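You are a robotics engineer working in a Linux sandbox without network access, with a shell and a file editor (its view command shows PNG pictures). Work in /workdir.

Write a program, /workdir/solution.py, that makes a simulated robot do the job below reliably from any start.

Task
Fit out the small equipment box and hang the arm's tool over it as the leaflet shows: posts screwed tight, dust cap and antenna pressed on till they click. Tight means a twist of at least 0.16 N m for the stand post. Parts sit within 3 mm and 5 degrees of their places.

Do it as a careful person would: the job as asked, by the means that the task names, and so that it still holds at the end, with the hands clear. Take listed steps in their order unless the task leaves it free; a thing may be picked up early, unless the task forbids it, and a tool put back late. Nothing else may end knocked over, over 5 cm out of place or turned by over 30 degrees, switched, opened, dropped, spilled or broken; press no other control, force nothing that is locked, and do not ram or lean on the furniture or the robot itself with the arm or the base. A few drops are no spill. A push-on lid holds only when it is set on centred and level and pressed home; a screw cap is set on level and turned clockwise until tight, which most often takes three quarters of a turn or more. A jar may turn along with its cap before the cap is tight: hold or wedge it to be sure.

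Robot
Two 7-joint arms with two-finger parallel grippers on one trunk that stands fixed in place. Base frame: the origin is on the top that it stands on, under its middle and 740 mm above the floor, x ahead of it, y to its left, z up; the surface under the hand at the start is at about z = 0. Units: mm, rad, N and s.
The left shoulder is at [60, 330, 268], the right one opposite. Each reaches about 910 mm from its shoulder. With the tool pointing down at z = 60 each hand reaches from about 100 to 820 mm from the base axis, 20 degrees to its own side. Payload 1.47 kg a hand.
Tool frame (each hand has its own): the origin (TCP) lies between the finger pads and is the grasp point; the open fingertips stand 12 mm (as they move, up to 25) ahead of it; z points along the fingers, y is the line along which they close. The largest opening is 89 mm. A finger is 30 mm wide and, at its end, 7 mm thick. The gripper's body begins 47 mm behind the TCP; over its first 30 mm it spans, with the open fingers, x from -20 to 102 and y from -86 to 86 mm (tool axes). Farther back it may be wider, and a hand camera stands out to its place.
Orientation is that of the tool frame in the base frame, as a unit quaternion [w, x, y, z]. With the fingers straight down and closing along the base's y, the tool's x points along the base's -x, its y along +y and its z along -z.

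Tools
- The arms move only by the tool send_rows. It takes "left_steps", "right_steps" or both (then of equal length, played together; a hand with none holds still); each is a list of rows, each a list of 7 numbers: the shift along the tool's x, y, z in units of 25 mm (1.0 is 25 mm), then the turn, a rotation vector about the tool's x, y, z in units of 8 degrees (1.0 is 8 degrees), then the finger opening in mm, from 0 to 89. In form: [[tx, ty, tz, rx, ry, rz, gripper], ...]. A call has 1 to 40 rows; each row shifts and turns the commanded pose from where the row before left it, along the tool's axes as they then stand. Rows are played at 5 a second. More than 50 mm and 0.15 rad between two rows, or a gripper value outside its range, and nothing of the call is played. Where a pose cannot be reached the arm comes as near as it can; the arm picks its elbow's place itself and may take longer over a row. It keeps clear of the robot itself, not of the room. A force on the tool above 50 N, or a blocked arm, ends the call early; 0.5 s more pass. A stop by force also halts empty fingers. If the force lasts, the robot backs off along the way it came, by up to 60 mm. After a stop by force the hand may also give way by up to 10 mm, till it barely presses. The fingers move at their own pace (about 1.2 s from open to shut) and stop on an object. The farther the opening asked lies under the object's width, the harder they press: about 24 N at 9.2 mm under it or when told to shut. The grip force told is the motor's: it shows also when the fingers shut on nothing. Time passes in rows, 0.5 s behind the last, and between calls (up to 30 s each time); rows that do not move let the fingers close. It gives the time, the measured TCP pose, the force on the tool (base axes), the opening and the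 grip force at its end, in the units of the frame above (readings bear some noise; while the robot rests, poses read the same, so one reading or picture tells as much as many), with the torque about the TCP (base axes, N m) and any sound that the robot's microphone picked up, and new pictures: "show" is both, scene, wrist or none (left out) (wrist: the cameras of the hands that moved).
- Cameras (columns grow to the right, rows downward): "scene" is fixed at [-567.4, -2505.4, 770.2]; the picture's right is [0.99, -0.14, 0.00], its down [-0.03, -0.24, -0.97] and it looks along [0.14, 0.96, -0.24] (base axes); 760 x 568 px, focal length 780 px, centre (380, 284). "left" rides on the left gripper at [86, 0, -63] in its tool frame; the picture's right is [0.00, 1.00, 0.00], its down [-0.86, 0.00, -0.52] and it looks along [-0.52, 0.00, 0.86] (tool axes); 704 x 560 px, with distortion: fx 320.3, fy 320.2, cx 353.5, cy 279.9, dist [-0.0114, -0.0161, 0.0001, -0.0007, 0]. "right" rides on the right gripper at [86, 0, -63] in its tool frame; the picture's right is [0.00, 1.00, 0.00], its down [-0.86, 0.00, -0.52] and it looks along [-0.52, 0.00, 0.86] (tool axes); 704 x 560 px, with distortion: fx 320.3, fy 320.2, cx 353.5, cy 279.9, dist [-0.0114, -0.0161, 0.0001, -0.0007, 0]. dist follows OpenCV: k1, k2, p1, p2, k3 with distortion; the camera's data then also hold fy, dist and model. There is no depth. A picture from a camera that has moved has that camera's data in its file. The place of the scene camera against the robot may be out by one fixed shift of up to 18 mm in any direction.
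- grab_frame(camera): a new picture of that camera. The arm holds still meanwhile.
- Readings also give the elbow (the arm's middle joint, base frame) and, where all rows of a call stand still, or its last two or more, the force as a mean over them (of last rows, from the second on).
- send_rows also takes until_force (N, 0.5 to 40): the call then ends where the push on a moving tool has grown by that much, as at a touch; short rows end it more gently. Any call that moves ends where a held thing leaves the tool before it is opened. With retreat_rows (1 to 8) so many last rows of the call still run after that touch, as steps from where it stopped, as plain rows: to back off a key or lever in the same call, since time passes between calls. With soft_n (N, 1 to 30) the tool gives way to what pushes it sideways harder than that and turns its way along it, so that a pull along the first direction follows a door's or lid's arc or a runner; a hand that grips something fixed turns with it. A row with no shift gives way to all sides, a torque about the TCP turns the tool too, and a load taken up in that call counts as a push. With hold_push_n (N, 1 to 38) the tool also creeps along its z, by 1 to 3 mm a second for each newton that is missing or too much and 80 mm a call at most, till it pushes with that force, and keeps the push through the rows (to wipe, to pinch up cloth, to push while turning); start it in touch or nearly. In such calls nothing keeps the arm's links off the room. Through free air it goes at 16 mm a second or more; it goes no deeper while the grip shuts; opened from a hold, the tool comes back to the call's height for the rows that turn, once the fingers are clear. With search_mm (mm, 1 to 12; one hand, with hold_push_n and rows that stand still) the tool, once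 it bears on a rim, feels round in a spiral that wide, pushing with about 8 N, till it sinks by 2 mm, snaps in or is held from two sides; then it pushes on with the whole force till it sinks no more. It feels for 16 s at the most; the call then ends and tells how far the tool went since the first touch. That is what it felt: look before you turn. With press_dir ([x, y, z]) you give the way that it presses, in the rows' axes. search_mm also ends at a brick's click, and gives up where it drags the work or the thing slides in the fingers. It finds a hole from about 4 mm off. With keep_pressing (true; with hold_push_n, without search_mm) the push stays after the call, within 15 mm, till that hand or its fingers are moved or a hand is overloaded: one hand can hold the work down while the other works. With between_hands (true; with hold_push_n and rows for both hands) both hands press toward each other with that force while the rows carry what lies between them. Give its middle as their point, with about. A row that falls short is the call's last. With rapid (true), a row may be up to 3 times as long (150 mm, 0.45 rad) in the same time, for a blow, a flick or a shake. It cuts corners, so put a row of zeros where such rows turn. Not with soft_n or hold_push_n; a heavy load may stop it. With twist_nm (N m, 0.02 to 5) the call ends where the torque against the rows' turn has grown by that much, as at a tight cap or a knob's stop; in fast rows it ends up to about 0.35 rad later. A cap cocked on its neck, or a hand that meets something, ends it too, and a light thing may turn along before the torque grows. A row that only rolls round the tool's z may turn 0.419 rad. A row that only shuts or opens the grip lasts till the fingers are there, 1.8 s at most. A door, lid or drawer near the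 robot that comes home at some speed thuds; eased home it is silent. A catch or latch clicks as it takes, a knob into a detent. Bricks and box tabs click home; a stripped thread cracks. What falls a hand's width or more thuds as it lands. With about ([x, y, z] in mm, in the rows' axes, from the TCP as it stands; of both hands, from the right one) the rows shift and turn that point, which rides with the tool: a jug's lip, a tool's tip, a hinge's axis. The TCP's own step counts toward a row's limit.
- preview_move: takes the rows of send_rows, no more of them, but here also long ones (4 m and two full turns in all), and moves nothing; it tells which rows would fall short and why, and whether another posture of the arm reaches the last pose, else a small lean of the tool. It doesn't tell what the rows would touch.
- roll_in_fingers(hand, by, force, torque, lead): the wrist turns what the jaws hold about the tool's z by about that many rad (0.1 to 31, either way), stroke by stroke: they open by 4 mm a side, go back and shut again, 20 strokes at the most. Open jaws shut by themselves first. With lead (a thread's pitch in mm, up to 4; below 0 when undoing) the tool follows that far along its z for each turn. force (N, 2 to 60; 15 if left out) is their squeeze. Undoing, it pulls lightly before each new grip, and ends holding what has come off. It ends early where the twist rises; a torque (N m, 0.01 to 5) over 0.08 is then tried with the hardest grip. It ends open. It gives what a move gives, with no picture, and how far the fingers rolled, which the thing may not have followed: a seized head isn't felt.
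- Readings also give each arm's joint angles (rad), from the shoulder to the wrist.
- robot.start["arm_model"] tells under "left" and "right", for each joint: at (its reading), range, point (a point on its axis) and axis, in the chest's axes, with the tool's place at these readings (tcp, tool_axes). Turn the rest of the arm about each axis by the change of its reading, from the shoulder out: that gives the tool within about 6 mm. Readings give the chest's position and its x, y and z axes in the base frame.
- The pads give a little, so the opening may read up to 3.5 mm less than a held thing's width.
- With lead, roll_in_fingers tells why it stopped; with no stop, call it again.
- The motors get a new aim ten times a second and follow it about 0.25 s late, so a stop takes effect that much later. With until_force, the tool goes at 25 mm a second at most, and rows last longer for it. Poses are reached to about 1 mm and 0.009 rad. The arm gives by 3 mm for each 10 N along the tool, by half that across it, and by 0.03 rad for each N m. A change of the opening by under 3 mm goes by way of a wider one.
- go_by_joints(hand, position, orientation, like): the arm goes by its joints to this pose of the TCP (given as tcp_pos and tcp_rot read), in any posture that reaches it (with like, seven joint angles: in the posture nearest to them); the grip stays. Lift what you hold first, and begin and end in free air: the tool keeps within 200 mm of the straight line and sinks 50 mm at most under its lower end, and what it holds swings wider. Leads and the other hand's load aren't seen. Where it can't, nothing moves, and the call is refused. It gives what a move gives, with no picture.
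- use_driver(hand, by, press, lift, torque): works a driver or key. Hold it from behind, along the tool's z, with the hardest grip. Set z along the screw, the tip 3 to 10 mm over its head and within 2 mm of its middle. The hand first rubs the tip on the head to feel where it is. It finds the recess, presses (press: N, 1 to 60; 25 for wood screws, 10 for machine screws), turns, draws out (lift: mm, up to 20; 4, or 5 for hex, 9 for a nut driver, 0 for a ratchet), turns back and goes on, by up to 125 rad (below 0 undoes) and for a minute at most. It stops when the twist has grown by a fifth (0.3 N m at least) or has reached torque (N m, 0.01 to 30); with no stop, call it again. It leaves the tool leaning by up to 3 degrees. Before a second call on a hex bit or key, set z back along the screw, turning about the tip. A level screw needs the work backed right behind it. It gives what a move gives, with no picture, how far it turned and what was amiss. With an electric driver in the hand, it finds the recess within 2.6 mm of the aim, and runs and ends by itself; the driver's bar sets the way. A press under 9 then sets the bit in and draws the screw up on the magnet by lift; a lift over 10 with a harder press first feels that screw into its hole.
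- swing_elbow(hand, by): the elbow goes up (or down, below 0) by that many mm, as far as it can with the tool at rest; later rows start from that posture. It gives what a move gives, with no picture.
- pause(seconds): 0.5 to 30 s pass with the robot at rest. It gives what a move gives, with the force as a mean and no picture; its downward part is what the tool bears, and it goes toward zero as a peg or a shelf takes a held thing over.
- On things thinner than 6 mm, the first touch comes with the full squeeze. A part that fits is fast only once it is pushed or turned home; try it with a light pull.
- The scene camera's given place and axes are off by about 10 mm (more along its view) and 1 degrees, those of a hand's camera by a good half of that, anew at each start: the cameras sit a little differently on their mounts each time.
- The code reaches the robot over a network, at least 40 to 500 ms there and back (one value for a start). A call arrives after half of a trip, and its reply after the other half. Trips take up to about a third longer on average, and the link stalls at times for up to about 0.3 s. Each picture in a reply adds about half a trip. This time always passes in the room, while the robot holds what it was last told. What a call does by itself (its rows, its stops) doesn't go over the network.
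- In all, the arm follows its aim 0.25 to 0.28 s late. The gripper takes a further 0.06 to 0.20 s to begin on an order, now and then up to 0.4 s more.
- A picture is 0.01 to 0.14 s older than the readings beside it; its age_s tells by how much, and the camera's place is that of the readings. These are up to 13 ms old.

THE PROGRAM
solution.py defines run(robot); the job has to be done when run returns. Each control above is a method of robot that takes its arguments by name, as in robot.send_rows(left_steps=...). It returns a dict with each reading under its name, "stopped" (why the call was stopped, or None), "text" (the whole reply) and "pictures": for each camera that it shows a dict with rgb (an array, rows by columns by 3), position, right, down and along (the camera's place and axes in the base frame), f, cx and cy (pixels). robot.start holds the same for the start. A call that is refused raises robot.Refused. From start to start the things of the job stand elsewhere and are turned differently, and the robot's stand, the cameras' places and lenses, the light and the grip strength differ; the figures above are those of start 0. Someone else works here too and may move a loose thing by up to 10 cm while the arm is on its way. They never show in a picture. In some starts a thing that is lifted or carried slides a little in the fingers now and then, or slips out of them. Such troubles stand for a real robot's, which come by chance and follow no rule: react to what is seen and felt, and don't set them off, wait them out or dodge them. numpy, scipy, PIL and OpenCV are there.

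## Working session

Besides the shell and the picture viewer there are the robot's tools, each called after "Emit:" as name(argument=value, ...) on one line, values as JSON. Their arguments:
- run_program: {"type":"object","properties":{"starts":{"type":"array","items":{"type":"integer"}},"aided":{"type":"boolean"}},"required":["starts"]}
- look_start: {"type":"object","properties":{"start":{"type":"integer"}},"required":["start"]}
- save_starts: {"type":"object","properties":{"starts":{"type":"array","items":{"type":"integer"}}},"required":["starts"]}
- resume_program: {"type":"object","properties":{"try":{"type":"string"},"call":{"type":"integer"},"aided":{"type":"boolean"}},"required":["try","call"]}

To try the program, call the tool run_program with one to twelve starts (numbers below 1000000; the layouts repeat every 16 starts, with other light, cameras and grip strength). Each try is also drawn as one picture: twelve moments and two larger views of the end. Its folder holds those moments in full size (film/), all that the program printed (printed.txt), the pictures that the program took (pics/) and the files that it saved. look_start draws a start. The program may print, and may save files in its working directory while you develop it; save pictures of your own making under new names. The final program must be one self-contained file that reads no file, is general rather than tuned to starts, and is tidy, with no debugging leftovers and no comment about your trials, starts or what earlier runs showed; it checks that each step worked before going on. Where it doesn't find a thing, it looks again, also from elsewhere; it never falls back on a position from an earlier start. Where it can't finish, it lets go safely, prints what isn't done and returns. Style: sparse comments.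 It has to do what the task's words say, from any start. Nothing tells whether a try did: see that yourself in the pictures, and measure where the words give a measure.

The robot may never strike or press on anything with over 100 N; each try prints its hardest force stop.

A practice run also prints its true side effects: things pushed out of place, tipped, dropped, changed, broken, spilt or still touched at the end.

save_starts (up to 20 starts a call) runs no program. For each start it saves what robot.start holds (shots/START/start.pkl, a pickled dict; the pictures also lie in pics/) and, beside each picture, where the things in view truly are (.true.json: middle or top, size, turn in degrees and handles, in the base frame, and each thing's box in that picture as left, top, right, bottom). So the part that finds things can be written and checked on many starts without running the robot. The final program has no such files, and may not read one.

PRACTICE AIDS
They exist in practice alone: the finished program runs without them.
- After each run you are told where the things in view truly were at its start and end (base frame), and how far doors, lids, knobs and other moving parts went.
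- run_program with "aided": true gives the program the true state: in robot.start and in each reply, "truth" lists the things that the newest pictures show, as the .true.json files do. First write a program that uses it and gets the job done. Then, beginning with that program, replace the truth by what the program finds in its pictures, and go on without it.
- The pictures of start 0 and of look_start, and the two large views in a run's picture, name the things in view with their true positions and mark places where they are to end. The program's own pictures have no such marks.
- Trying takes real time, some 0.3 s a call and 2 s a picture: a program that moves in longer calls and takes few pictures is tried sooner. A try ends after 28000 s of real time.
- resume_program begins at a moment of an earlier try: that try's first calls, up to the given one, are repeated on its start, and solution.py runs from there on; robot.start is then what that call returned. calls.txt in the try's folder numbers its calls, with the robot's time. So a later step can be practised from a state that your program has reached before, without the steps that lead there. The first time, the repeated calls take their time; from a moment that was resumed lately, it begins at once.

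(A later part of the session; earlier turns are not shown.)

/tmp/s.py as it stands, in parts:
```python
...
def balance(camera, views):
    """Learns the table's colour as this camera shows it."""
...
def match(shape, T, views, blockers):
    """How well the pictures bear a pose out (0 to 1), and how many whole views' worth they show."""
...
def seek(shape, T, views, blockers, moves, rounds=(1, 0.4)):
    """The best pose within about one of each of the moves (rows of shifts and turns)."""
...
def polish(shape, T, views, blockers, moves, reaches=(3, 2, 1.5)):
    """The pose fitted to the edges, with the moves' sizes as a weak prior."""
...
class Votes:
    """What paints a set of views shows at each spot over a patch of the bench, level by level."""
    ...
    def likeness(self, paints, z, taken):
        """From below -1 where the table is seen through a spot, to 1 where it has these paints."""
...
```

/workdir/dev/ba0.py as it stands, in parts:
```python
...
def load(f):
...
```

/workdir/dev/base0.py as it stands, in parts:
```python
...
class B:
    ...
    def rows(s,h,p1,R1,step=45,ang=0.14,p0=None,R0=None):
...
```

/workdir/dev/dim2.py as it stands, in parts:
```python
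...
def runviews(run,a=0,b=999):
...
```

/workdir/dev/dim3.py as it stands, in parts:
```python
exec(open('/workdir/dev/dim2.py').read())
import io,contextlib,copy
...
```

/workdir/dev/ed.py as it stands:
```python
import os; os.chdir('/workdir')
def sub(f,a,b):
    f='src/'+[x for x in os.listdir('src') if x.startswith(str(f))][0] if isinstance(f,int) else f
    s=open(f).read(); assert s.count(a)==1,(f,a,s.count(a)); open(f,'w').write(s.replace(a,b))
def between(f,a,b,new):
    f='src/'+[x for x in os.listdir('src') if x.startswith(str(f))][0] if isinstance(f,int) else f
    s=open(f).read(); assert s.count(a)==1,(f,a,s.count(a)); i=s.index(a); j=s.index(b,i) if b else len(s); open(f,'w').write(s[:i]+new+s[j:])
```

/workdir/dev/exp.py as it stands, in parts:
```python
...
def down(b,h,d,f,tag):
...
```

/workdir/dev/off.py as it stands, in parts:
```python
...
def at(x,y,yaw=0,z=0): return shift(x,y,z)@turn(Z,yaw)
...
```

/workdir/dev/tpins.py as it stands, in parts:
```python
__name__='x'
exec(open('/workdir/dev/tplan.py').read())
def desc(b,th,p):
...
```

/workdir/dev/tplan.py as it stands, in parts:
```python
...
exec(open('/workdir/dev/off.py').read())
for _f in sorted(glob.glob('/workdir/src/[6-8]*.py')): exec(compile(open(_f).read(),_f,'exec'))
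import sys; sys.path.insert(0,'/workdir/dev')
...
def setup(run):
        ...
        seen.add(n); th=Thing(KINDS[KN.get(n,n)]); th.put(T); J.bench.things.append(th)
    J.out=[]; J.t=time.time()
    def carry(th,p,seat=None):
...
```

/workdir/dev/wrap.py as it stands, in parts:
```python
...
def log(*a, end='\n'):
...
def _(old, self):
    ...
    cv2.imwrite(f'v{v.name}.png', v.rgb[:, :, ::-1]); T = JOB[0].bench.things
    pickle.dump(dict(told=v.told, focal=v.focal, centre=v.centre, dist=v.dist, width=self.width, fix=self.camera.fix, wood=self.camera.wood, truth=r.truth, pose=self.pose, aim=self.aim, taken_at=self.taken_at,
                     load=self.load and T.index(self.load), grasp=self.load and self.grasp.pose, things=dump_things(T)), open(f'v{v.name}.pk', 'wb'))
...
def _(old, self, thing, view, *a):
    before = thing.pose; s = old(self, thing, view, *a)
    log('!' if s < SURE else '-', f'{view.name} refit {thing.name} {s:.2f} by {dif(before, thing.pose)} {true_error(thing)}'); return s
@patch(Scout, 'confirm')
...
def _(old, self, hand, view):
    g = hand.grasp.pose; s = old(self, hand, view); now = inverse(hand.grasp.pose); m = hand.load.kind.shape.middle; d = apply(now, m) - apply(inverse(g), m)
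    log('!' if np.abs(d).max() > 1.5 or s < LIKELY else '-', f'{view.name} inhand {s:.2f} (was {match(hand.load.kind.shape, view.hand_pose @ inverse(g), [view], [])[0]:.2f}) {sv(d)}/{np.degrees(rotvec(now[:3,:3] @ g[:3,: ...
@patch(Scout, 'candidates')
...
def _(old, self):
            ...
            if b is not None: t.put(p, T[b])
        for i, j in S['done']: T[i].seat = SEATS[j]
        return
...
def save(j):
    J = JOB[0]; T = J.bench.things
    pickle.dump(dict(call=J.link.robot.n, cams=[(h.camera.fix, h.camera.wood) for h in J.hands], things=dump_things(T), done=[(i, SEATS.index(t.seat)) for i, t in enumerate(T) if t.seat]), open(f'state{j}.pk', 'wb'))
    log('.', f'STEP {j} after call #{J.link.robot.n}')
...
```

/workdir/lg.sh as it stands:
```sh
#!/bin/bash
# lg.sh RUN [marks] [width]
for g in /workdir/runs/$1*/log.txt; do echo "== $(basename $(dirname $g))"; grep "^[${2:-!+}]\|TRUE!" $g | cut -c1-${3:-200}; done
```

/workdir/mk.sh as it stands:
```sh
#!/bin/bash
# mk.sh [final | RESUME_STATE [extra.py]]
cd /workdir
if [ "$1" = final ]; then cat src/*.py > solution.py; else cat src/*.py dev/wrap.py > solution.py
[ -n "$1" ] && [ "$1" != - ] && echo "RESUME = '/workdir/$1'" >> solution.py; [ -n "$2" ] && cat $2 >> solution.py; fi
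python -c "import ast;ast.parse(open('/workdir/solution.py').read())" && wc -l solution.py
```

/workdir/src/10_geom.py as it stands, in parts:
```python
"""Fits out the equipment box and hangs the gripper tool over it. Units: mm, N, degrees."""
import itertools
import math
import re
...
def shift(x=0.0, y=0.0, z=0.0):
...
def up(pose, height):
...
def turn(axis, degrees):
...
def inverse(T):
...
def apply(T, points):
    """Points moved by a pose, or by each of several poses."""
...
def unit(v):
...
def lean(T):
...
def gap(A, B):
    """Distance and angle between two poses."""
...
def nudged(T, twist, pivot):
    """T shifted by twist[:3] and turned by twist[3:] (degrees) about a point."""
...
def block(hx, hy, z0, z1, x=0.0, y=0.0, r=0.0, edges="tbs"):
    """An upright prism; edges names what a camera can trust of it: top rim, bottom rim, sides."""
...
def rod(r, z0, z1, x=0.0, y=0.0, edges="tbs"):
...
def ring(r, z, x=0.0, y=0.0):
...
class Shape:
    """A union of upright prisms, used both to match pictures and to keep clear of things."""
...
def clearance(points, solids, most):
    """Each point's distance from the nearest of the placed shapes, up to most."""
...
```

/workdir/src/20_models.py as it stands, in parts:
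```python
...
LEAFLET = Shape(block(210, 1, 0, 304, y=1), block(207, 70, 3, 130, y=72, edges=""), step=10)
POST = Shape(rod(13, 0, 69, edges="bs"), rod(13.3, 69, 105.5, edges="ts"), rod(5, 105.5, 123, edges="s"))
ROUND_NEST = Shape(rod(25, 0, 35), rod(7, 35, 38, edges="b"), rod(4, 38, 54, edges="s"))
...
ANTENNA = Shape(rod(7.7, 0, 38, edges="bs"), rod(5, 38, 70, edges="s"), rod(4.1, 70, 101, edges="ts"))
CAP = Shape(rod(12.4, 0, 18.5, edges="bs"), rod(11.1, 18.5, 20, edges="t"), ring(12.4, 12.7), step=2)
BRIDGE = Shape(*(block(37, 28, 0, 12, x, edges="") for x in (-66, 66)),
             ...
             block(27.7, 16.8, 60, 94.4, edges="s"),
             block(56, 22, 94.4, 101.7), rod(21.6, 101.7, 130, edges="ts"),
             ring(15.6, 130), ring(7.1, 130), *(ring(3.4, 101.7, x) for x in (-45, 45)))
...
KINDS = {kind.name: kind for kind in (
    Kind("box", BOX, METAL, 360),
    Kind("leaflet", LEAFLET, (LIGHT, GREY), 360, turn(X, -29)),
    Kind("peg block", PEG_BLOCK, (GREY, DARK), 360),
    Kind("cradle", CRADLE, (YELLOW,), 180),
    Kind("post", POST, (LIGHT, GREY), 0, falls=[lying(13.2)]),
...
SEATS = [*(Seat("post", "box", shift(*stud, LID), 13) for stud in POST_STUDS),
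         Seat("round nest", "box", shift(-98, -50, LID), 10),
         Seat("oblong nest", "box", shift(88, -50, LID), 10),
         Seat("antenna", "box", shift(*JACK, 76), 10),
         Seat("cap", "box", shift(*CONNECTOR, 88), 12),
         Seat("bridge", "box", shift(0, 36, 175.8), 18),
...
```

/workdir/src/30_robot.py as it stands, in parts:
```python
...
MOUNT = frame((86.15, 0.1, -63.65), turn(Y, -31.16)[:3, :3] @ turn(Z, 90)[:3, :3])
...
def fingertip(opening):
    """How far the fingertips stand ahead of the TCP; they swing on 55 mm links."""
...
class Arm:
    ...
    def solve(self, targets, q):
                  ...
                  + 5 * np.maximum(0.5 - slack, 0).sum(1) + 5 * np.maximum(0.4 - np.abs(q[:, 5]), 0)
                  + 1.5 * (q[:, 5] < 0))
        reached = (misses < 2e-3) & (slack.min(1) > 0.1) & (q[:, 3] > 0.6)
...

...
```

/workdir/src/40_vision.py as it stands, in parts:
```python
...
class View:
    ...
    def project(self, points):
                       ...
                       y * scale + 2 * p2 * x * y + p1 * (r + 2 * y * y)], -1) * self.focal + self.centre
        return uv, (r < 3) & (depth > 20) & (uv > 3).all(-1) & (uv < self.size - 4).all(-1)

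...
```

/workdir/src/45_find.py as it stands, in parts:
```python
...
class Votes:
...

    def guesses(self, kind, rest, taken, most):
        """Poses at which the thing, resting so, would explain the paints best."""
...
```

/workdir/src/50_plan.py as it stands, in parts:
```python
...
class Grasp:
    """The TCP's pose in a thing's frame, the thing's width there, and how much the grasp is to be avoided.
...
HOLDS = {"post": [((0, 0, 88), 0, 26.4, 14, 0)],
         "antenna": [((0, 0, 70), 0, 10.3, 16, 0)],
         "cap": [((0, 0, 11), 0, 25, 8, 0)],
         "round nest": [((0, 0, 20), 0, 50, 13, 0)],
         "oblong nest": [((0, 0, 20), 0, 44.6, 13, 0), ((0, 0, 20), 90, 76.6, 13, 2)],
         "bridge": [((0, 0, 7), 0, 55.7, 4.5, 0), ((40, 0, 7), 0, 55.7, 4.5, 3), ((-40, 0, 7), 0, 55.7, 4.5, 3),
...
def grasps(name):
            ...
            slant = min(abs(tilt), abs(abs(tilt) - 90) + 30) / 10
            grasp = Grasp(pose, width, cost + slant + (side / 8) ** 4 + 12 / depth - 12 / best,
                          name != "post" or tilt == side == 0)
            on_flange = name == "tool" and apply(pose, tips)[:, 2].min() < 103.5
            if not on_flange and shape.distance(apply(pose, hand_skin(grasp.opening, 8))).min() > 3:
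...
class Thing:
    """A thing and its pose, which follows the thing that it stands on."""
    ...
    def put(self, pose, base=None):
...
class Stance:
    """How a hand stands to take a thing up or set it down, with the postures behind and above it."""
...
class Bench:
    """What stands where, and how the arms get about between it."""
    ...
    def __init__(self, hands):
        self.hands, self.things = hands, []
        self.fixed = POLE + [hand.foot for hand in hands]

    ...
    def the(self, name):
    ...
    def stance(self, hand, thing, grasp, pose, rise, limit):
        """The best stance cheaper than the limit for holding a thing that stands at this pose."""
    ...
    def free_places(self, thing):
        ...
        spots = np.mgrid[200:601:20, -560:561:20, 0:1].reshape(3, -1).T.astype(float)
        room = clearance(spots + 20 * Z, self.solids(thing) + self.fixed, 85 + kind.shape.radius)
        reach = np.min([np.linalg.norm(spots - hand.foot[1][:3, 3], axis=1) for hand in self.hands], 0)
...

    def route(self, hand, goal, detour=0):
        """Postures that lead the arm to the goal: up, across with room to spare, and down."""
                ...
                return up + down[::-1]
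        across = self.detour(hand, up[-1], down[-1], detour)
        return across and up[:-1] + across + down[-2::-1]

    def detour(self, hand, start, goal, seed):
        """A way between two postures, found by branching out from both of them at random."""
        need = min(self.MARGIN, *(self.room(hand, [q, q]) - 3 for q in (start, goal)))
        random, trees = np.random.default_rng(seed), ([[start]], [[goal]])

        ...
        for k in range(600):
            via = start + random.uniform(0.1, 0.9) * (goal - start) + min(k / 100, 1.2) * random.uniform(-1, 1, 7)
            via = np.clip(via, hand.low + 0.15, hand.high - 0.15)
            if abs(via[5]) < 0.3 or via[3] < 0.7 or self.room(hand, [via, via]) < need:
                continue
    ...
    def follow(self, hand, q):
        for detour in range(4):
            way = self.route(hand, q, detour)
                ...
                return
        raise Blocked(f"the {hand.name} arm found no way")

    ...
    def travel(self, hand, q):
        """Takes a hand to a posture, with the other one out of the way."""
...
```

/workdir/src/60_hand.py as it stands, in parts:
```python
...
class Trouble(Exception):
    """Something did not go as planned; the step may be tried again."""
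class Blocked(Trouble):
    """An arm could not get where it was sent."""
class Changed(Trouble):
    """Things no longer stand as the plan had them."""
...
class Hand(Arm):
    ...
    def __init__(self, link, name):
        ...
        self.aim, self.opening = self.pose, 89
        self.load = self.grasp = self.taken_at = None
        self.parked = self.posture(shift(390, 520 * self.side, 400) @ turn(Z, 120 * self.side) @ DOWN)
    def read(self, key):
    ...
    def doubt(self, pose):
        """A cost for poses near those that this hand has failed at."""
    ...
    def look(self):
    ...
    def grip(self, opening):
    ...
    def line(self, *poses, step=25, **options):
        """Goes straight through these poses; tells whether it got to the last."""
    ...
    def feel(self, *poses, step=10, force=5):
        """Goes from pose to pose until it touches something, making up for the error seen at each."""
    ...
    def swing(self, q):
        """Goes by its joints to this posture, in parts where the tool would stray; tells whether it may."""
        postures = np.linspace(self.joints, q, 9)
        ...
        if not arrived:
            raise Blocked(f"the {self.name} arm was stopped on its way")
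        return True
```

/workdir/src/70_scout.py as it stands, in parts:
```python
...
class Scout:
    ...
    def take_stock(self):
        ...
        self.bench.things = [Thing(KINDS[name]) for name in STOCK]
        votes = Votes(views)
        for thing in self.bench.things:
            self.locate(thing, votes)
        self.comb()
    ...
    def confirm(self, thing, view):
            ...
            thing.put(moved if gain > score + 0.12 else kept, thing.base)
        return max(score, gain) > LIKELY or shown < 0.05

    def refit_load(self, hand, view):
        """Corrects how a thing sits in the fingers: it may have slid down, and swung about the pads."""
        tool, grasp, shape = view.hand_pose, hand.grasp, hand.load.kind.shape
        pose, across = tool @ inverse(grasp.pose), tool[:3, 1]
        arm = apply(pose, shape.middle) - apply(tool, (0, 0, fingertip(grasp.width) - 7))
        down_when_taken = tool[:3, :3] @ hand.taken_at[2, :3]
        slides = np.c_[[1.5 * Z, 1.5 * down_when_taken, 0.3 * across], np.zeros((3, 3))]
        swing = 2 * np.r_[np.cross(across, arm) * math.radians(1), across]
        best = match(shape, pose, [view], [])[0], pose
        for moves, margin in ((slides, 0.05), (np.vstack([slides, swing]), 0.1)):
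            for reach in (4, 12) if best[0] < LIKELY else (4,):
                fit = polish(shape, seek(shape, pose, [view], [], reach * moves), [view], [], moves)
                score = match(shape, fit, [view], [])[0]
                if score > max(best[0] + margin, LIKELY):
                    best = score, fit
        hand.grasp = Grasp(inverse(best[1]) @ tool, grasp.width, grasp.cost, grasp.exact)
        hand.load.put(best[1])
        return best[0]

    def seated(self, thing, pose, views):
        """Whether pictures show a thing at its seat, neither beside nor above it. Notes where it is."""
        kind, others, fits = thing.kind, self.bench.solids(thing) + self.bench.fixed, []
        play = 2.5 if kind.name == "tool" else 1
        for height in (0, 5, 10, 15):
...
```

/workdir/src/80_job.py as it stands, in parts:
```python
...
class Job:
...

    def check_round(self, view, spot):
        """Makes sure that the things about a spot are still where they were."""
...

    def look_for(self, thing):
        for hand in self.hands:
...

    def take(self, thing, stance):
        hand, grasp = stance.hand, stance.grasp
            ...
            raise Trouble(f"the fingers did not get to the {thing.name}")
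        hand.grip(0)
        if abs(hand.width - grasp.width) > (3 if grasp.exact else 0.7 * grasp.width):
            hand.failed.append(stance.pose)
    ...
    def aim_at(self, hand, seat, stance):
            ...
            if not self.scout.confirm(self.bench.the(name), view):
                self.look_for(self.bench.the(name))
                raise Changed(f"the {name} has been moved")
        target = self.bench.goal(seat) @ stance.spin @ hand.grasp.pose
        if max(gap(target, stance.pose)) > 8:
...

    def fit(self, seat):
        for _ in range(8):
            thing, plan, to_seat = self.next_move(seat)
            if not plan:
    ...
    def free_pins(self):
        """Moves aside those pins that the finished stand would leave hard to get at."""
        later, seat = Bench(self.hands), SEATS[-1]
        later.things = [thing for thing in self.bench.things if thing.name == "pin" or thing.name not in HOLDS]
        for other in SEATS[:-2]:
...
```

View /workdir/pics/m.png

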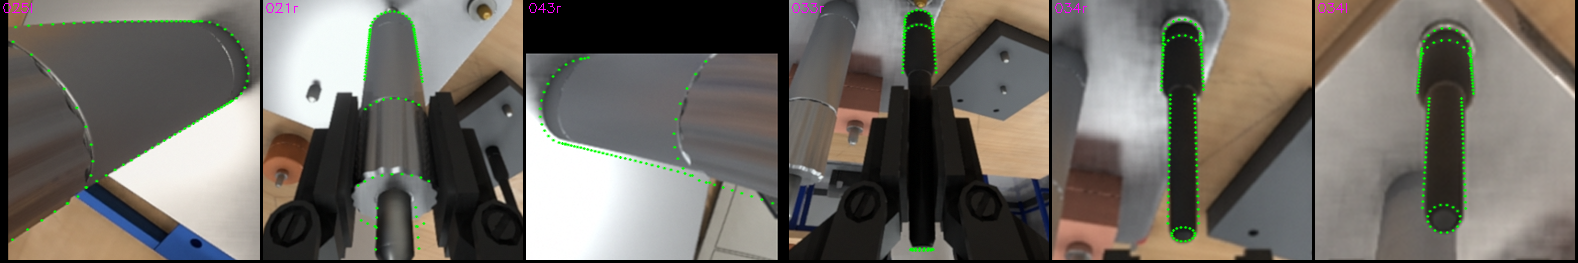

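```bash
cd /workdir && python - <<'E'
exec(open('dev/ed.py').read())
between(20,"POST = Shape(","CAP = Shape(",'''POST = Shape(rod(13, 0, 75.6, edges="bs"), rod(13.5, 75.6, 105.6),
             rod(5.4, 105.6, 119, edges="s"), rod(4, 119, 123, edges=""))
ROUND_NEST = Shape(rod(25, 0, 34.4), ring(25, 15.2),
                   rod(6.9, 34.4, 41.8, edges="ts"), rod(4, 41.8, 54, edges="s"))
OBLONG_NEST = Shape(block(38.3, 22.3, 0, 35.7), block(38.3, 22.3, 14.4, 14.4, edges="t"),
                    *(rod(6.9, 35.7, 41.8, x, edges="ts") for x in (-22, 22)),
                    *(rod(4, 41.8, 54, x, edges="s") for x in (-22, 22)))
ANTENNA = Shape(rod(7.7, 0, 38, edges="bs"), rod(4.5, 38, 99, edges="s"), rod(3.3, 99, 101.5, edges="t"))
''')
between(20,"             block(56, 22, 94.4, 101.7)","PIN = ",'''             block(56.1, 22, 94.4, 102), rod(21.6, 102, 128, edges="s"), rod(20.4, 128, 130.4, edges="t"),
             ring(15.8, 130.4), ring(7.1, 130.4), *(ring(3.6, 102, x) for x in (-45, 45)))
''')
between(70,"    def refit_load(","    def seated(",'''    def refit_load(self, hand, view):
        """Corrects how a thing sits in the fingers: a little, unless it has clearly slid or swung about the pads."""
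        tool, grasp, shape = view.hand_pose, hand.grasp, hand.load.kind.shape
        pose, across = tool @ inverse(grasp.pose), tool[:3, 1]
        middle = apply(pose, shape.middle)
        aside, away = np.cross(across, unit(middle - view.eye)), unit(middle - view.eye)
        slides = np.c_[[0.3 * across, 1.5 * aside, away], np.zeros((3, 3))]
        arm = middle - apply(tool, (0, 0, fingertip(grasp.width) - 7))
        swing = 2 * np.r_[np.cross(across, arm) * math.radians(1), across]
        fit = polish(shape, pose, [view], [], slides * [[1], [0.3], [0.1]])
        best = match(shape, fit, [view], [])[0], fit
        for moves in (slides, np.vstack([slides, swing])):
            for reach in (4, 12) if best[0] < LIKELY else (4,):
                fit = polish(shape, seek(shape, pose, [view], [], reach * moves), [view], [], moves)
                score = match(shape, fit, [view], [])[0]
                if score > max(best[0] + 0.12, LIKELY):
                    best = score, fit
        if best[0] > LIKELY:
            hand.grasp = Grasp(inverse(best[1]) @ tool, grasp.width, grasp.cost, grasp.exact)
            hand.load.put(best[1])
        return best[0]

''')
E
cat > dev/thand.py <<'E'
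exec(open('/workdir/dev/dim2.py').read())
for _f in sorted(glob.glob('/workdir/src/[6-8]*.py')): exec(compile(open(_f).read(),_f,'exec'))
import types,collections
rs=np.random.default_rng(1); out=collections.defaultdict(list); S=Scout(types.SimpleNamespace(hands=[]))
for r in sys.argv[1:]:
  for v in runviews(r):
    if v.d['load'] is None: continue
    n=v.names[v.d['load']]; sh,T=v.held; m=apply(T,sh.middle); tr=[t for t in v.d['truth'] or [] if t['name'].endswith(n)]
    if not tr: continue
    t=min(tr,key=lambda t:np.linalg.norm(t['centre']-m))
    if np.linalg.norm(t['centre']-m)>1.7 or abs(t['tilt']-lean(T))>1.2 or lean(T)>20: continue
    H=v.hand_pose
    for mode in (0,1,1,2,2):
        a=rs.uniform(0,6.3); d=H[:3,:3]@np.array([math.cos(a),0,math.sin(a)])*rs.uniform(2,6)*(mode>0)
        P=nudged(T,np.r_[d,H[:3,1]*rs.choice([-1,1])*rs.uniform(3,9)*(mode>1)],apply(H,(0,0,15)))
        th=Thing(KINDS[n]); th.put(P); h=types.SimpleNamespace(load=th,grasp=Grasp(inverse(P)@H,v.d['width'],0),taken_at=v.d.get('taken_at',H))
        s=S.refit_load(h,v); Q=H@inverse(h.grasp.pose); tip=(0,0,sh.middle[2]-sh.half[2]); e=apply(Q,tip)-apply(T,tip)
        out[n,mode].append((np.hypot(*e[:2]),abs(e[2]),gap(Q,T)[1],s))
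for n in HOLDS:
    print(f'{n:12}',*[f"n{len(a)} xy {np.median(a[:,0]):.1f}/{a[:,0].max():.1f} z {np.median(a[:,1]):.1f}/{a[:,1].max():.1f} a {np.median(a[:,2]):.0f}/{a[:,2].max():.0f} s{a[:,3].min():.2f} |" for a in (np.array(out[n,m]) for m in range(3)) if len(a)])
E
python dev/thand.py 015_start1 017_start1 017_start2
```

```text
post         n8 xy 0.1/2.2 z 0.1/2.3 a 0/0 s0.48 | n16 xy 1.4/2.2 z 1.0/5.7 a 0/0 s0.44 | n16 xy 1.3/2.4 z 1.6/4.4 a 0/4 s0.50 |
antenna      n6 xy 0.1/0.1 z 0.1/0.1 a 0/0 s0.59 | n12 xy 0.6/1.1 z 0.6/3.8 a 0/0 s0.53 | n12 xy 0.6/3.1 z 0.6/6.5 a 5/9 s0.63 |
cap          n3 xy 0.1/1.4 z 0.1/0.2 a 0/0 s0.56 | n6 xy 0.5/1.4 z 0.1/0.1 a 0/0 s0.56 | n6 xy 0.8/2.2 z 0.2/0.8 a 1/1 s0.55 |
round nest   n6 xy 0.3/1.7 z 0.4/0.5 a 0/0 s0.52 | n12 xy 0.6/1.6 z 0.4/0.5 a 0/0 s0.54 | n12 xy 0.8/2.0 z 0.6/1.0 a 1/1 s0.55 |
oblong nest  n5 xy 0.3/0.8 z 0.7/1.3 a 0/0 s0.61 | n10 xy 0.3/0.9 z 0.7/1.9 a 0/0 s0.58 | n10 xy 0.3/1.2 z 1.0/1.5 a 0/3 s0.38 |
bridge       n5 xy 1.4/1.6 z 0.6/0.9 a 0/0 s0.76 | n10 xy 1.1/2.5 z 0.6/1.7 a 0/0 s0.70 | n10 xy 1.6/3.1 z 0.8/2.1 a 0/1 s0.69 |
tool         n2 xy 0.1/0.1 z 0.1/0.1 a 0/0 s0.68 | n4 xy 0.4/0.4 z 0.3/0.3 a 0/0 s0.71 | n4 xy 0.4/0.4 z 0.3/0.3 a 0/0 s0.71 |
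pin          n3 xy 0.2/0.4 z 0.2/0.4 a 0/0 s0.54 | n6 xy 0.4/0.6 z 0.4/0.9 a 0/0 s0.59 | n6 xy 0.6/2.1 z 1.0/3.2 a 3/7 s0.48 |
```

```bash
cd /workdir && python - <<'E'
exec(open('dev/ed.py').read())
sub(45,'''    def guesses(self''','''    def table(self):
        """The space over the table top, as a placed shape."""
        wood = cv2.morphologyEx(np.uint8(self.likeness((), 0, []) < -1), cv2.MORPH_OPEN, np.ones((9, 9)))
        (x, y), (length, width), yaw = cv2.minAreaRect(np.float32(self.spots[wood > 0]))
        return Shape(block(length / 2, width / 2, -900, 900, edges="")), shift(x, y) @ turn(Z, yaw)

    def guesses(self''')
sub(70,'''        votes = Votes(views)
        for thing''','''        votes = Votes(views)
        self.bench.table = votes.table()
        for thing''')
sub(50,"        self.hands, self.things = hands, []\n","        self.hands, self.things, self.table = hands, [], None\n        self.random = np.random.default_rng(0)\n")
sub(50,'''        room = clearance(spots + 20 * Z,''','''        spots = spots[clearance(spots, [self.table], 1) < -80 - kind.shape.radius]
        room = clearance(spots + 20 * Z,''')
sub(50,'''            grasp = Grasp(pose, width, cost + slant + (side / 8) ** 4 + 12 / depth - 12 / best,
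                          name != "post" or tilt == side == 0)
''','''            blind = 4 * (apply(pose, MOUNT[:3, 3])[2] < spot[2])
            grasp = Grasp(pose, width, cost + slant + blind + (side / 8) ** 4 + 12 / depth - 12 / best,
                          name != "post" or tilt == side == 0)
''')
sub(30,"+ 1.5 * (q[:, 5] < 0))","+ 3 * (q[:, 5] < 0))")
sub(50,"def route(self, hand, goal, detour=0):","def route(self, hand, goal, detour=False):")
sub(50,"across = self.detour(hand, up[-1], down[-1], detour)","across = self.detour(hand, up[-1], down[-1])")
sub(50,"def detour(self, hand, start, goal, seed):","def detour(self, hand, start, goal):")
sub(50,"random, trees = np.random.default_rng(seed), ([[start]], [[goal]])","random, trees = self.random, ([[start]], [[goal]])")
sub(50,'''            via = start + random.uniform(0.1, 0.9) * (goal - start) + min(k / 100, 1.2) * random.uniform(-1, 1, 7)
            via = np.clip(via, hand.low + 0.15, hand.high - 0.15)
            if abs(via[5]) < 0.3 or''','''            spread = min(0.2 + k / 100, 1.2) * np.array([1, 1, 0.3, 1, 1, 1, 1])
            via = start + random.uniform(0.1, 0.9) * (goal - start) + random.uniform(-spread, spread)
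            via = np.clip(via, hand.low + 0.4, hand.high - 0.4)
            if abs(via[5]) < 0.5 or''')
between(50,"        for detour in range(4):","        raise Blocked(f\"the {hand.name} arm found no way\")",'''        for attempt in range(10):
            way = self.route(hand, q, attempt > 0)
            if way and all(hand.swing(posture) for posture in way[1:]):
                return
            if not way and attempt:
                break
''')
sub(60,'''tells whether it may."""''','''tells whether it got there."""''')
sub(60,'''arm was stopped on its way")
        return True''','''arm was stopped on its way")
        return np.abs(self.joints - q).max() < 1.2''')
sub(40,"(depth > 20)","(depth > 45)")
sub(70,"        return max(score, gain) > LIKELY or shown < 0.05","        return max(score, gain) > BELIED or shown < 0.05")
between(80,"    def check_round(","    def look_for(",'''    def doubt(self, thing):
        """Looks for a thing that seems to have been moved; the plan at hand ends there."""
        if thing not in self.checked:
            self.checked.add(thing)
            self.look_for(thing)
            raise Changed(f"the {thing.name} may have been moved")

    def check_round(self, view, spot):
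        """Makes sure that the things about a spot are still where they were."""
        for thing in self.bench.things:
            near = not thing.lost and np.linalg.norm(thing.middle - spot) < 200 + thing.kind.shape.radius
            if near and self.scout.belied(thing, [view]):
                self.doubt(thing)

''')
between(80,"    def take(","        hand.grip(0)\n        if abs(",'''    def approach(self, thing, stance):
        """Brings the open fingers round a thing, looking on the way; gives the pose aimed at."""
        hand, grasp = stance.hand, stance.grasp
        hand.grip(grasp.opening)
        self.bench.travel(hand, stance.behind)
        try:
            for backs in ((32,), (14, 0)):
                view = hand.look()
                if self.scout.refit(thing, view) < LIKELY:
                    raise Trouble(f"the {thing.name} is not where it was")
                if backs[-1]:
                    self.check_round(view, thing.middle)
                target = thing.pose @ stance.spin @ grasp.pose
                if max(gap(target, stance.pose)) > 4:
                    raise Changed(f"the {thing.name} lies differently")
                if not hand.feel(*(target @ shift(z=-d) for d in backs), step=15, force=6):
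                    hand.failed.append(stance.pose)
                    raise Trouble(f"the fingers did not get to the {thing.name}")
        except Trouble:
            if gap(hand.pose, stance.pose)[0] < Stance.BACK - 10:
                hand.line(stance.pose @ shift(z=-Stance.BACK), step=15)
            raise
        return target

    def take(self, thing, stance):
        hand, grasp = stance.hand, stance.grasp
        target = self.approach(thing, stance)
''')
sub(80,'''                self.look_for(self.bench.the(name))
                raise Changed(f"the {name} has been moved")
''','''                self.doubt(self.bench.the(name))
''')
sub(80,'''    def fit(self, seat):
''','''    def fit(self, seat):
        self.checked.clear()
''')
sub('dev/wrap.py',"for i, j in S['done']:","self.bench.table = S.get('table') or (Shape(block(300, 400, -900, 900)), shift(350))\n        for i, j in S['done']:")
sub('dev/wrap.py',"pickle.dump(dict(call=J.link.robot.n,","pickle.dump(dict(call=J.link.robot.n, table=(J.bench.table[0].rows[0], J.bench.table[1]),")
sub('dev/wrap.py',"self.bench.table = S.get('table') or (Shape(block(300, 400, -900, 900)), shift(350))","row, P = S.get('table') or ((0, 0, -900, 900, 300, 400, 0), shift(350)); self.bench.table = Shape((row, '')), P")
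sub('dev/wrap.py',"log('!' if np.abs(d).max() > 1.5 or s < LIKELY","log('!' if np.abs(d).max() > 1.5 or gap(g, hand.grasp.pose)[1] > 1 or s < LIKELY")
sub('dev/wrap.py',"log('!' if s < SURE else '-', f'{view.name} refit","log('!' if s < SURE - .05 or gap(before, thing.pose)[0] > 2 else '-', f'{view.name} refit")
sub('dev/tplan.py',"    J.out=[];","    V=list(V.values()); [balance(c,[v for v in V if v.camera is c]) for c in {id(v.camera):v.camera for v in V}.values()]; J.bench.table=Votes(V).table()\n    J.out=[];")
E
sed -n '/def approach/,/def back_off/p' src/80_job.py | tail -28; ./mk.sh
```

```text
                    hand.failed.append(stance.pose)
                    raise Trouble(f"the fingers did not get to the {thing.name}")
        except Trouble:
            if gap(hand.pose, stance.pose)[0] < Stance.BACK - 10:
                hand.line(stance.pose @ shift(z=-Stance.BACK), step=15)
            raise
        return target

    def take(self, thing, stance):
        hand, grasp = stance.hand, stance.grasp
        target = self.approach(thing, stance)
        hand.grip(0)
        if abs(hand.width - grasp.width) > (3 if grasp.exact else 0.7 * grasp.width):
            hand.failed.append(stance.pose)
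            hand.grip(grasp.opening)
            self.back_off(hand)
            raise Trouble(f"the fingers did not close well on the {thing.name}")
        offset = (inverse(target) @ hand.pose)[:3, 3] * (1, 0, 1)
        if thing.name == "post" and thing.base is self.bench.the("box") and grasp.exact:
            hand.roll(-2 * math.pi * (THREAD + 1) / PITCH)
            hand.grip(0)
        hand.load, hand.taken_at = thing, hand.pose
        hand.grasp = Grasp(grasp.pose @ shift(*offset), hand.width, grasp.cost, grasp.exact)
        if not hand.line(up(hand.aim, LIFT), step=15, until_force=15):
            self.release(hand, hand.load_pose, None)
            raise Trouble(f"the {thing.name} did not come up")

    def back_off(self, hand):
1923 solution.py
```

```bash
cd /workdir && python - <<'E'
exec(open('dev/ed.py').read())
sub(80,"        hand.load, hand.taken_at = thing, hand.pose\n","        hand.load = thing\n")
sub(60,"self.load = self.grasp = self.taken_at = None","self.load = self.grasp = None")
sub('dev/wrap.py'," taken_at=self.taken_at,","")
sub(80,"        later, seat = Bench(self.hands), SEATS[-1]\n","        later, seat = copy.copy(self.bench), SEATS[-1]\n")
sub(10,"import itertools\n","import copy\nimport itertools\n")
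E
./mk.sh; export OMP_NUM_THREADS=1 OPENBLAS_NUM_THREADS=1; timeout 280 python dev/tplan.py 3 4 5 > /tmp/p1.txt 2>&1 & timeout 280 python dev/tplan.py 1 8 9; wait; cat /tmp/p1.txt
```

```text
1924 solution.py
1 built from 30s | roun l t15 w50 2+1+0 r[3, 7, 3] 1s/1s | pin r t90 w16 5+0+7 r[2, 5, 3] 3s/0s | pin r t90 w42 12+8+1 r[9, 9, 2] flip 13s/3s VIA 58s
8 built from 11s | oblo r t30 w77 7+2+2 r[2, 7, 3] 4s/0s | pin l t90 w16 4+1+1 r[3, 7, 3] 1s/1s | pin r t30 w16 7+5+1 r[10, 12, 2] flip 3s/3s VIA 28s
9 built from 12s | pin r t105 w16 6+8+1 r[7, 10, 3] flip 3s/2s VIA 27s
3 built from 1s | oblo r t30 w45 5+3+2 r[2, 4, 3] 7s/0s | pin r t90 w16 3+1+2 r[2, 9, 5] 38s/1s VIA | pin r t90 w16 5+3+1 r[3, 5, 3] 0s/0s 59s
4 built from 1s | pin r t90 w16 4+4+1 r[7, 8, 3] 0s/0s 11s
5 built from 10s | pin r t75 w16 6+8+0 r[2, 7, 2] flip 2s/0s VIA 19s
```

Emit:
run_program(starts=[3,4,5,7,8,9], aided=true)

```text
start 3: the program ran to its end; ended at 523 s after 131 calls; force stops 0; side effects: none; picture: runs/018_start3/film.png
truly, at the start (base frame, mm): small round nest middle [511.0, 203.0, 27.0], turned 33.0 degrees; small oblong nest middle [206.0, -189.0, 27.0], turned 145.0 degrees; red lock pin middle [472.0, -307.0, 8.0], turned -134.0 degrees; red lock pin middle [539.0, -367.0, 8.0], turned -138.0 degrees; tool bridge middle [332.0, 134.0, 6.0], turned -11.0 degrees; gripper tool middle [143.0, 188.0, 65.0], turned -103.0 degrees; stub antenna middle [301.0, -390.0, 77.0], turned -85.0 degrees; stand post middle [347.0, -345.0, 88.0], turned -85.0 degrees; stand post middle [355.0, -425.0, 88.0], turned -85.0 degrees; small equipment box middle [360.0, -90.0, 50.0], turned -90.0 degrees; peg block middle [301.0, -390.0, 19.0], turned -85.0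 degrees; transit cradle middle [340.0, 270.0, 53.0], turned -90.0 degrees; tool stand leaflet middle [618.0, -85.0, 133.0], turned -87.0 degrees
truly, at the end (base frame, mm): small round nest middle [511.0, 203.0, 27.0], turned 33.0 degrees; small oblong nest middle [206.0, -189.0, 27.0], turned 145.0 degrees; red lock pin middle [472.0, -307.0, 8.0], turned -134.0 degrees; red lock pin middle [539.0, -367.0, 8.0], turned -138.0 degrees; tool bridge middle [332.0, 134.0, 6.0], turned -11.0 degrees; gripper tool middle [143.0, 188.0, 65.0], turned -103.0 degrees; yellow dust cap middle [119.0, -91.0, 10.0], turned 98.0 degrees; stub antenna middle [301.0, -390.0, 77.0], turned -85.0 degrees; stand post middle [396.0, -175.0, 135.0], turned 39.0 degrees; stand post middle [396.0, -5.0, 132.0], turned -15.0 degrees; peg block middle [301.0, -390.0, 19.0], turned -85.0 degrees; transit cradle middle [340.0, 270.0, 53.0], turned -90.0 degrees
Stopped: the post could not be fitted.
Not fitted: post, round nest, oblong nest, antenna, cap, bridge, tool, pin, pin.

start 4: the program ran to its end; ended at 864 s after 437 calls; force stops 0; side effects: ts pin1 on the floor; picture: runs/018_start4/film.png
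truly, at the start (base frame, mm): small round nest middle [210.0, 74.0, 27.0], turned 19.0 degrees; small oblong nest middle [168.0, -191.0, 27.0], turned 93.0 degrees; red lock pin middle [220.0, -121.0, 8.0], turned -107.0 degrees; tool bridge middle [399.0, 345.0, 6.0], turned 1.0 degrees; gripper tool middle [89.0, 465.0, 65.0], turned 6.0 degrees; yellow dust cap middle [169.0, 167.0, 10.0], turned 120.0 degrees; stub antenna middle [377.0, -214.0, 77.0], turned -113.0 degrees; stand post middle [438.0, -196.0, 88.0], turned -113.0 degrees; stand post middle [408.0, -270.0, 88.0], turned -113.0 degrees; small equipment box middle [360.0, 110.0, 50.0], turned -90.0 degrees; transit cradle middle [340.0, 470.0, 53.0], turned -90.0 degrees; peg block middle [377.0, -214.0, 19.0], turned -113.0 degrees; tool stand leaflet middle [629.0, 92.0, 133.0], turned -91.0 degrees
truly, at the end (base frame, mm): small oblong nest middle [310.0, 22.0, 97.0], turned -90.0 degrees; red lock pin middle [-730.0, -122.0, -732.0], turned -4.0 degrees; tool bridge middle [397.0, 109.0, 181.0], turned -90.0 degrees; gripper tool middle [397.0, 109.0, 158.0], turned -89.0 degrees; stand post middle [396.0, 25.0, 132.0], turned -103.0 degrees; transit cradle middle [340.0, 470.0, 53.0], turned -90.0 degrees
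Stopped: there is no place to set the pin down.
Not fitted: pin.

start 5: the program ran to its end; ended at 378 s after 99 calls; force stops 0; side effects: none; picture: runs/018_start5/film.png
truly, at the start (base frame, mm): small round nest middle [161.0, 97.0, 27.0], turned 148.0 degrees; small oblong nest middle [156.0, -51.0, 27.0], turned 33.0 degrees; red lock pin middle [216.0, -171.0, 8.0], turned -177.0 degrees; red lock pin middle [122.0, -164.0, 8.0], turned 25.0 degrees; tool bridge middle [312.0, 313.0, 6.0], turned -1.0 degrees; gripper tool middle [197.0, 481.0, 65.0], turned 132.0 degrees; yellow dust cap middle [211.0, 190.0, 10.0], turned -92.0 degrees; stub antenna middle [340.0, -185.0, 77.0], turned -60.0 degrees; stand post middle [364.0, -125.0, 88.0], turned -60.0 degrees; stand post middle [404.0, -195.0, 88.0], turned -60.0 degrees; small equipment box middle [360.0, 110.0, 50.0], turned -90.0 degrees; tool stand leaflet middle [613.0, 61.0, 133.0], turned -90.0 degrees; transit cradle middle [340.0, 470.0, 53.0], turned -90.0 degrees; peg block middle [340.0, -185.0, 19.0], turned -60.0 degrees
truly, at the end (base frame, mm): small round nest middle [161.0, 97.0, 27.0], turned 148.0 degrees; small oblong nest middle [156.0, -51.0, 27.0], turned 33.0 degrees; red lock pin middle [216.0, -171.0, 8.0], turned -177.0 degrees; red lock pin middle [122.0, -164.0, 8.0], turned 25.0 degrees; tool bridge middle [312.0, 313.0, 6.0], turned -1.0 degrees; gripper tool middle [197.0, 481.0, 65.0], turned 132.0 degrees; yellow dust cap middle [211.0, 190.0, 10.0], turned -92.0 degrees; stub antenna middle [340.0, -185.0, 77.0], turned -60.0 degrees; stand post middle [396.0, 195.0, 132.0], turned -15.0 degrees; stand post middle [396.0, 25.0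, 132.0], turned -45.0 degrees; transit cradle middle [340.0, 470.0, 53.0], turned -90.0 degrees
Stopped: the round nest could not be fitted.
Not fitted: round nest, oblong nest, antenna, cap, bridge, tool, pin, pin.

start 7: the program ran to its end; ended at 348 s after 100 calls; force stops 0; side effects: none; picture: runs/018_start7/film.png
truly, at the start (base frame, mm): small round nest middle [202.0, 131.0, 27.0], turned -56.0 degrees; small oblong nest middle [204.0, -211.0, 27.0], turned 41.0 degrees; red lock pin middle [412.0, -369.0, 8.0], turned -138.0 degrees; red lock pin middle [161.0, -25.0, 8.0], turned -14.0 degrees; tool bridge middle [391.0, 253.0, 6.0], turned 1.0 degrees; gripper tool middle [204.0, 426.0, 65.0], turned -106.0 degrees; yellow dust cap middle [102.0, 229.0, 10.0], turned 122.0 degrees; stub antenna middle [392.0, -246.0, 77.0], turned -96.0 degrees; stand post middle [446.0, -212.0, 88.0], turned -96.0 degrees; stand post middle [437.0, -291.0, 88.0], turned -96.0 degrees; small equipment box middle [360.0, 10.0, 50.0], turned -90.0 degrees; tool stand leaflet middle [604.0, -43.0, 133.0], turned -84.0 degrees; peg block middle [392.0, -246.0, 19.0], turned -96.0 degrees; transit cradle middle [340.0, 370.0, 53.0], turned -90.0 degrees
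truly, at the end (base frame, mm): small round nest middle [202.0, 131.0, 27.0], turned -56.0 degrees; small oblong nest middle [204.0, -211.0, 27.0], turned 41.0 degrees; red lock pin middle [412.0, -369.0, 8.0], turned -138.0 degrees; red lock pin middle [161.0, -25.0, 8.0], turned -14.0 degrees; tool bridge middle [391.0, 253.0, 6.0], turned 1.0 degrees; yellow dust cap middle [102.0, 229.0, 10.0], turned 122.0 degrees; stub antenna middle [392.0, -246.0, 77.0], turned -96.0 degrees; stand post middle [396.0, -75.0, 132.0], turned -90.0 degrees; stand post middle [396.0, 95.0, 132.0], turned -60.0 degrees; transit cradle middle [340.0, 370.0, 53.0], turned -90.0 degrees
Stopped: the round nest could not be fitted.
Not fitted: round nest, oblong nest, antenna, cap, bridge, tool, pin, pin.

start 8: the program ran to its end; ended at 750 s after 393 calls; force stops 0; side effects: none; picture: runs/018_start8/film.png
truly, at the start (base frame, mm): small round nest middle [173.0, -138.0, 27.0], turned 132.0 degrees; small oblong nest middle [190.0, -371.0, 27.0], turned 60.0 degrees; red lock pin middle [35.0, -111.0, 8.0], turned -66.0 degrees; red lock pin middle [491.0, -209.0, 8.0], turned 121.0 degrees; tool bridge middle [348.0, 251.0, 6.0], turned -2.0 degrees; gripper tool middle [217.0, 420.0, 65.0], turned -101.0 degrees; yellow dust cap middle [132.0, 100.0, 10.0], turned -84.0 degrees; stub antenna middle [361.0, -235.0, 77.0], turned -80.0 degrees; stand post middle [404.0, -187.0, 88.0], turned -80.0 degrees; stand post middle [417.0, -266.0, 88.0], turned -80.0 degrees; tool stand leaflet middle [613.0, 105.0, 133.0], turned -95.0 degrees; small equipment box middle [360.0, 10.0, 50.0], turned -90.0 degrees; peg block middle [361.0, -235.0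, 19.0], turned -80.0 degrees; transit cradle middle [340.0, 370.0, 53.0], turned -90.0 degrees
truly, at the end (base frame, mm): small round nest middle [310.0, 108.0, 97.0], turned 43.0 degrees; small oblong nest middle [311.0, -78.0, 97.0], turned -90.0 degrees; red lock pin middle [396.0, -36.0, 195.0], turned -162.0 degrees; red lock pin middle [396.0, 54.0, 195.0], turned -30.0 degrees; tool bridge middle [396.0, 10.0, 181.0], turned -90.0 degrees; gripper tool middle [396.0, 9.0, 158.0], turned 90.0 degrees; yellow dust cap middle [302.0, 18.0, 98.0], turned -54.0 degrees; stub antenna middle [430.0, -123.0, 127.0], turned -60.0 degrees; stand post middle [396.0, -75.0, 132.0], turned -61.0 degrees; stand post middle [396.0, 95.0, 132.0], turned -45.0 degrees; transit cradle middle [340.0, 370.0, 53.0], turned -90.0 degrees
The box is fitted out and the tool hangs over it.

start 9: the program ran to its end; ended at 340 s after 100 calls; force stops 0; side effects: none; picture: runs/018_start9/film.png
truly, at the start (base frame, mm): small round nest middle [183.0, -73.0, 27.0], turned 9.0 degrees; small oblong nest middle [522.0, -452.0, 27.0], turned 30.0 degrees; red lock pin middle [209.0, -559.0, 8.0], turned 134.0 degrees; red lock pin middle [184.0, -230.0, 8.0], turned 70.0 degrees; tool bridge middle [400.0, 40.0, 6.0], turned -6.0 degrees; gripper tool middle [115.0, 98.0, 65.0], turned 110.0 degrees; yellow dust cap middle [200.0, 161.0, 10.0], turned 44.0 degrees; stub antenna middle [361.0, -489.0, 77.0], turned -65.0 degrees; stand post middle [389.0, -432.0, 88.0], turned -65.0 degrees; stand post middle [423.0, -504.0, 88.0], turned -65.0 degrees; peg block middle [361.0, -489.0, 19.0], turned -65.0 degrees; tool stand leaflet middle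 [631.0, -181.0, 133.0], turned -89.0 degrees; small equipment box middle [360.0, -190.0, 50.0], turned -90.0 degrees; transit cradle middle [340.0, 170.0, 53.0], turned -90.0 degrees
truly, at the end (base frame, mm): small round nest middle [183.0, -73.0, 27.0], turned 9.0 degrees; small oblong nest middle [522.0, -452.0, 27.0], turned 30.0 degrees; red lock pin middle [209.0, -559.0, 8.0], turned 134.0 degrees; red lock pin middle [184.0, -230.0, 8.0], turned 70.0 degrees; tool bridge middle [400.0, 40.0, 6.0], turned -6.0 degrees; gripper tool middle [115.0, 98.0, 65.0], turned 110.0 degrees; yellow dust cap middle [200.0, 161.0, 10.0], turned 44.0 degrees; stub antenna middle [361.0, -489.0, 77.0], turned -65.0 degrees; stand post middle [396.0, -105.0, 132.0], turned -15.0 degrees; stand post middle [396.0, -275.0, 132.0], turned -30.0 degrees; peg block middle [361.0, -489.0, 19.0], turned -65.0 degrees
Stopped: the round nest could not be fitted.
Not fitted: round nest, oblong nest, antenna, cap, bridge, tool, pin, pin.
```

```bash
cd /workdir; ./lg.sh 018 '!+' 170 | awk '/018_start4|018_start8/{skip=1} /018_start[3579]/{skip=0} !skip' | head -70
```

```text
== 018_start3
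+ carry post (354.5 -425.3 26) y-85 l0 right tilt 0 w26 cost 0.0+0.9+0.0   #53 cpu 64
+ carry post (347.3 -345.7 26) y-85 l0 right tilt 0 w26 cost 0.0+1.9+0.2   #76 cpu 66
! 020r refit post 0.34 by (0 0.3 0) true(-0.3 0.4 0.5)
! 021r refit post 0.35 by (-0.2 0.1 0) true(0 0.3 0.5)
! TROUBLE Trouble the post is not fast
! locate post [0.66] (395.8 -175.2 69.7) y-150 l0 box true(0 0.3 0.8) 0s
+ carry post (395.8 -175.2 69.7) y-150 l0 left tilt 0 w26 cost 0.0+0.6+0.6   #105 cpu 69
! TROUBLE Trouble the post did not come up
! locate post [0.04, 0.61] (251.9 -182.7 8.3) y176 l83  TRUE!(139.8 -53.3 119.5) 2s
! TROUBLE Hopeless the post could not be fitted
+ OPEN ['post', 'round nest', 'oblong nest', 'antenna', 'cap', 'bridge', 'tool', 'pin', 'pin']
+ END sim 523s real 509s cpu 73s calls 131 pics 33
== 018_start5
+ carry post (363.5 -125 26) y-60 l0 left tilt 0 w26 cost 0.0+0.1+0.2   #53 cpu 67
! 016l refit post 0.40 by (0.1 -0.1 0) true(0.6 -0.4 0.5)
+ carry post (403.4 -194.6 26) y-60 l0 left tilt 0 w26 cost 0.0+0.6+0.0   #77 cpu 68
! TROUBLE Hopeless the round nest could not be fitted
+ OPEN ['round nest', 'oblong nest', 'antenna', 'cap', 'bridge', 'tool', 'pin', 'pin']
+ END sim 378s real 427s cpu 81s calls 99 pics 24
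== 018_start7
+ carry post (436.9 -291.7 26) y-96 l0 right tilt 0 w26 cost 0.0+0.2+0.2   #53 cpu 61
+ carry post (445.5 -212 26) y-96 l0 right tilt 0 w26 cost 0.0+0.1+0.1   #76 cpu 63
! TROUBLE Hopeless the round nest could not be fitted
+ OPEN ['round nest', 'oblong nest', 'antenna', 'cap', 'bridge', 'tool', 'pin', 'pin']
+ END sim 348s real 390s cpu 71s calls 100 pics 24
== 018_start9
+ carry post (389.4 -431.8 26) y-65 l0 right tilt 0 w26 cost 0.0+0.3+0.1   #53 cpu 72
! 015r refit post 0.37 by (0 -0.1 0) true(-0.4 -0.1 0.5)
! 016r refit post 0.37 by (-0.2 0.1 0) true(-0.1 -0.2 0.5)
+ carry post (423.2 -504.4 26) y-65 l0 right tilt 0 w26 cost 0.0+0.1+0.2   #78 cpu 73
! TROUBLE Hopeless the round nest could not be fitted
+ OPEN ['round nest', 'oblong nest', 'antenna', 'cap', 'bridge', 'tool', 'pin', 'pin']
+ END sim 340s real 429s cpu 84s calls 100 pics 24
```

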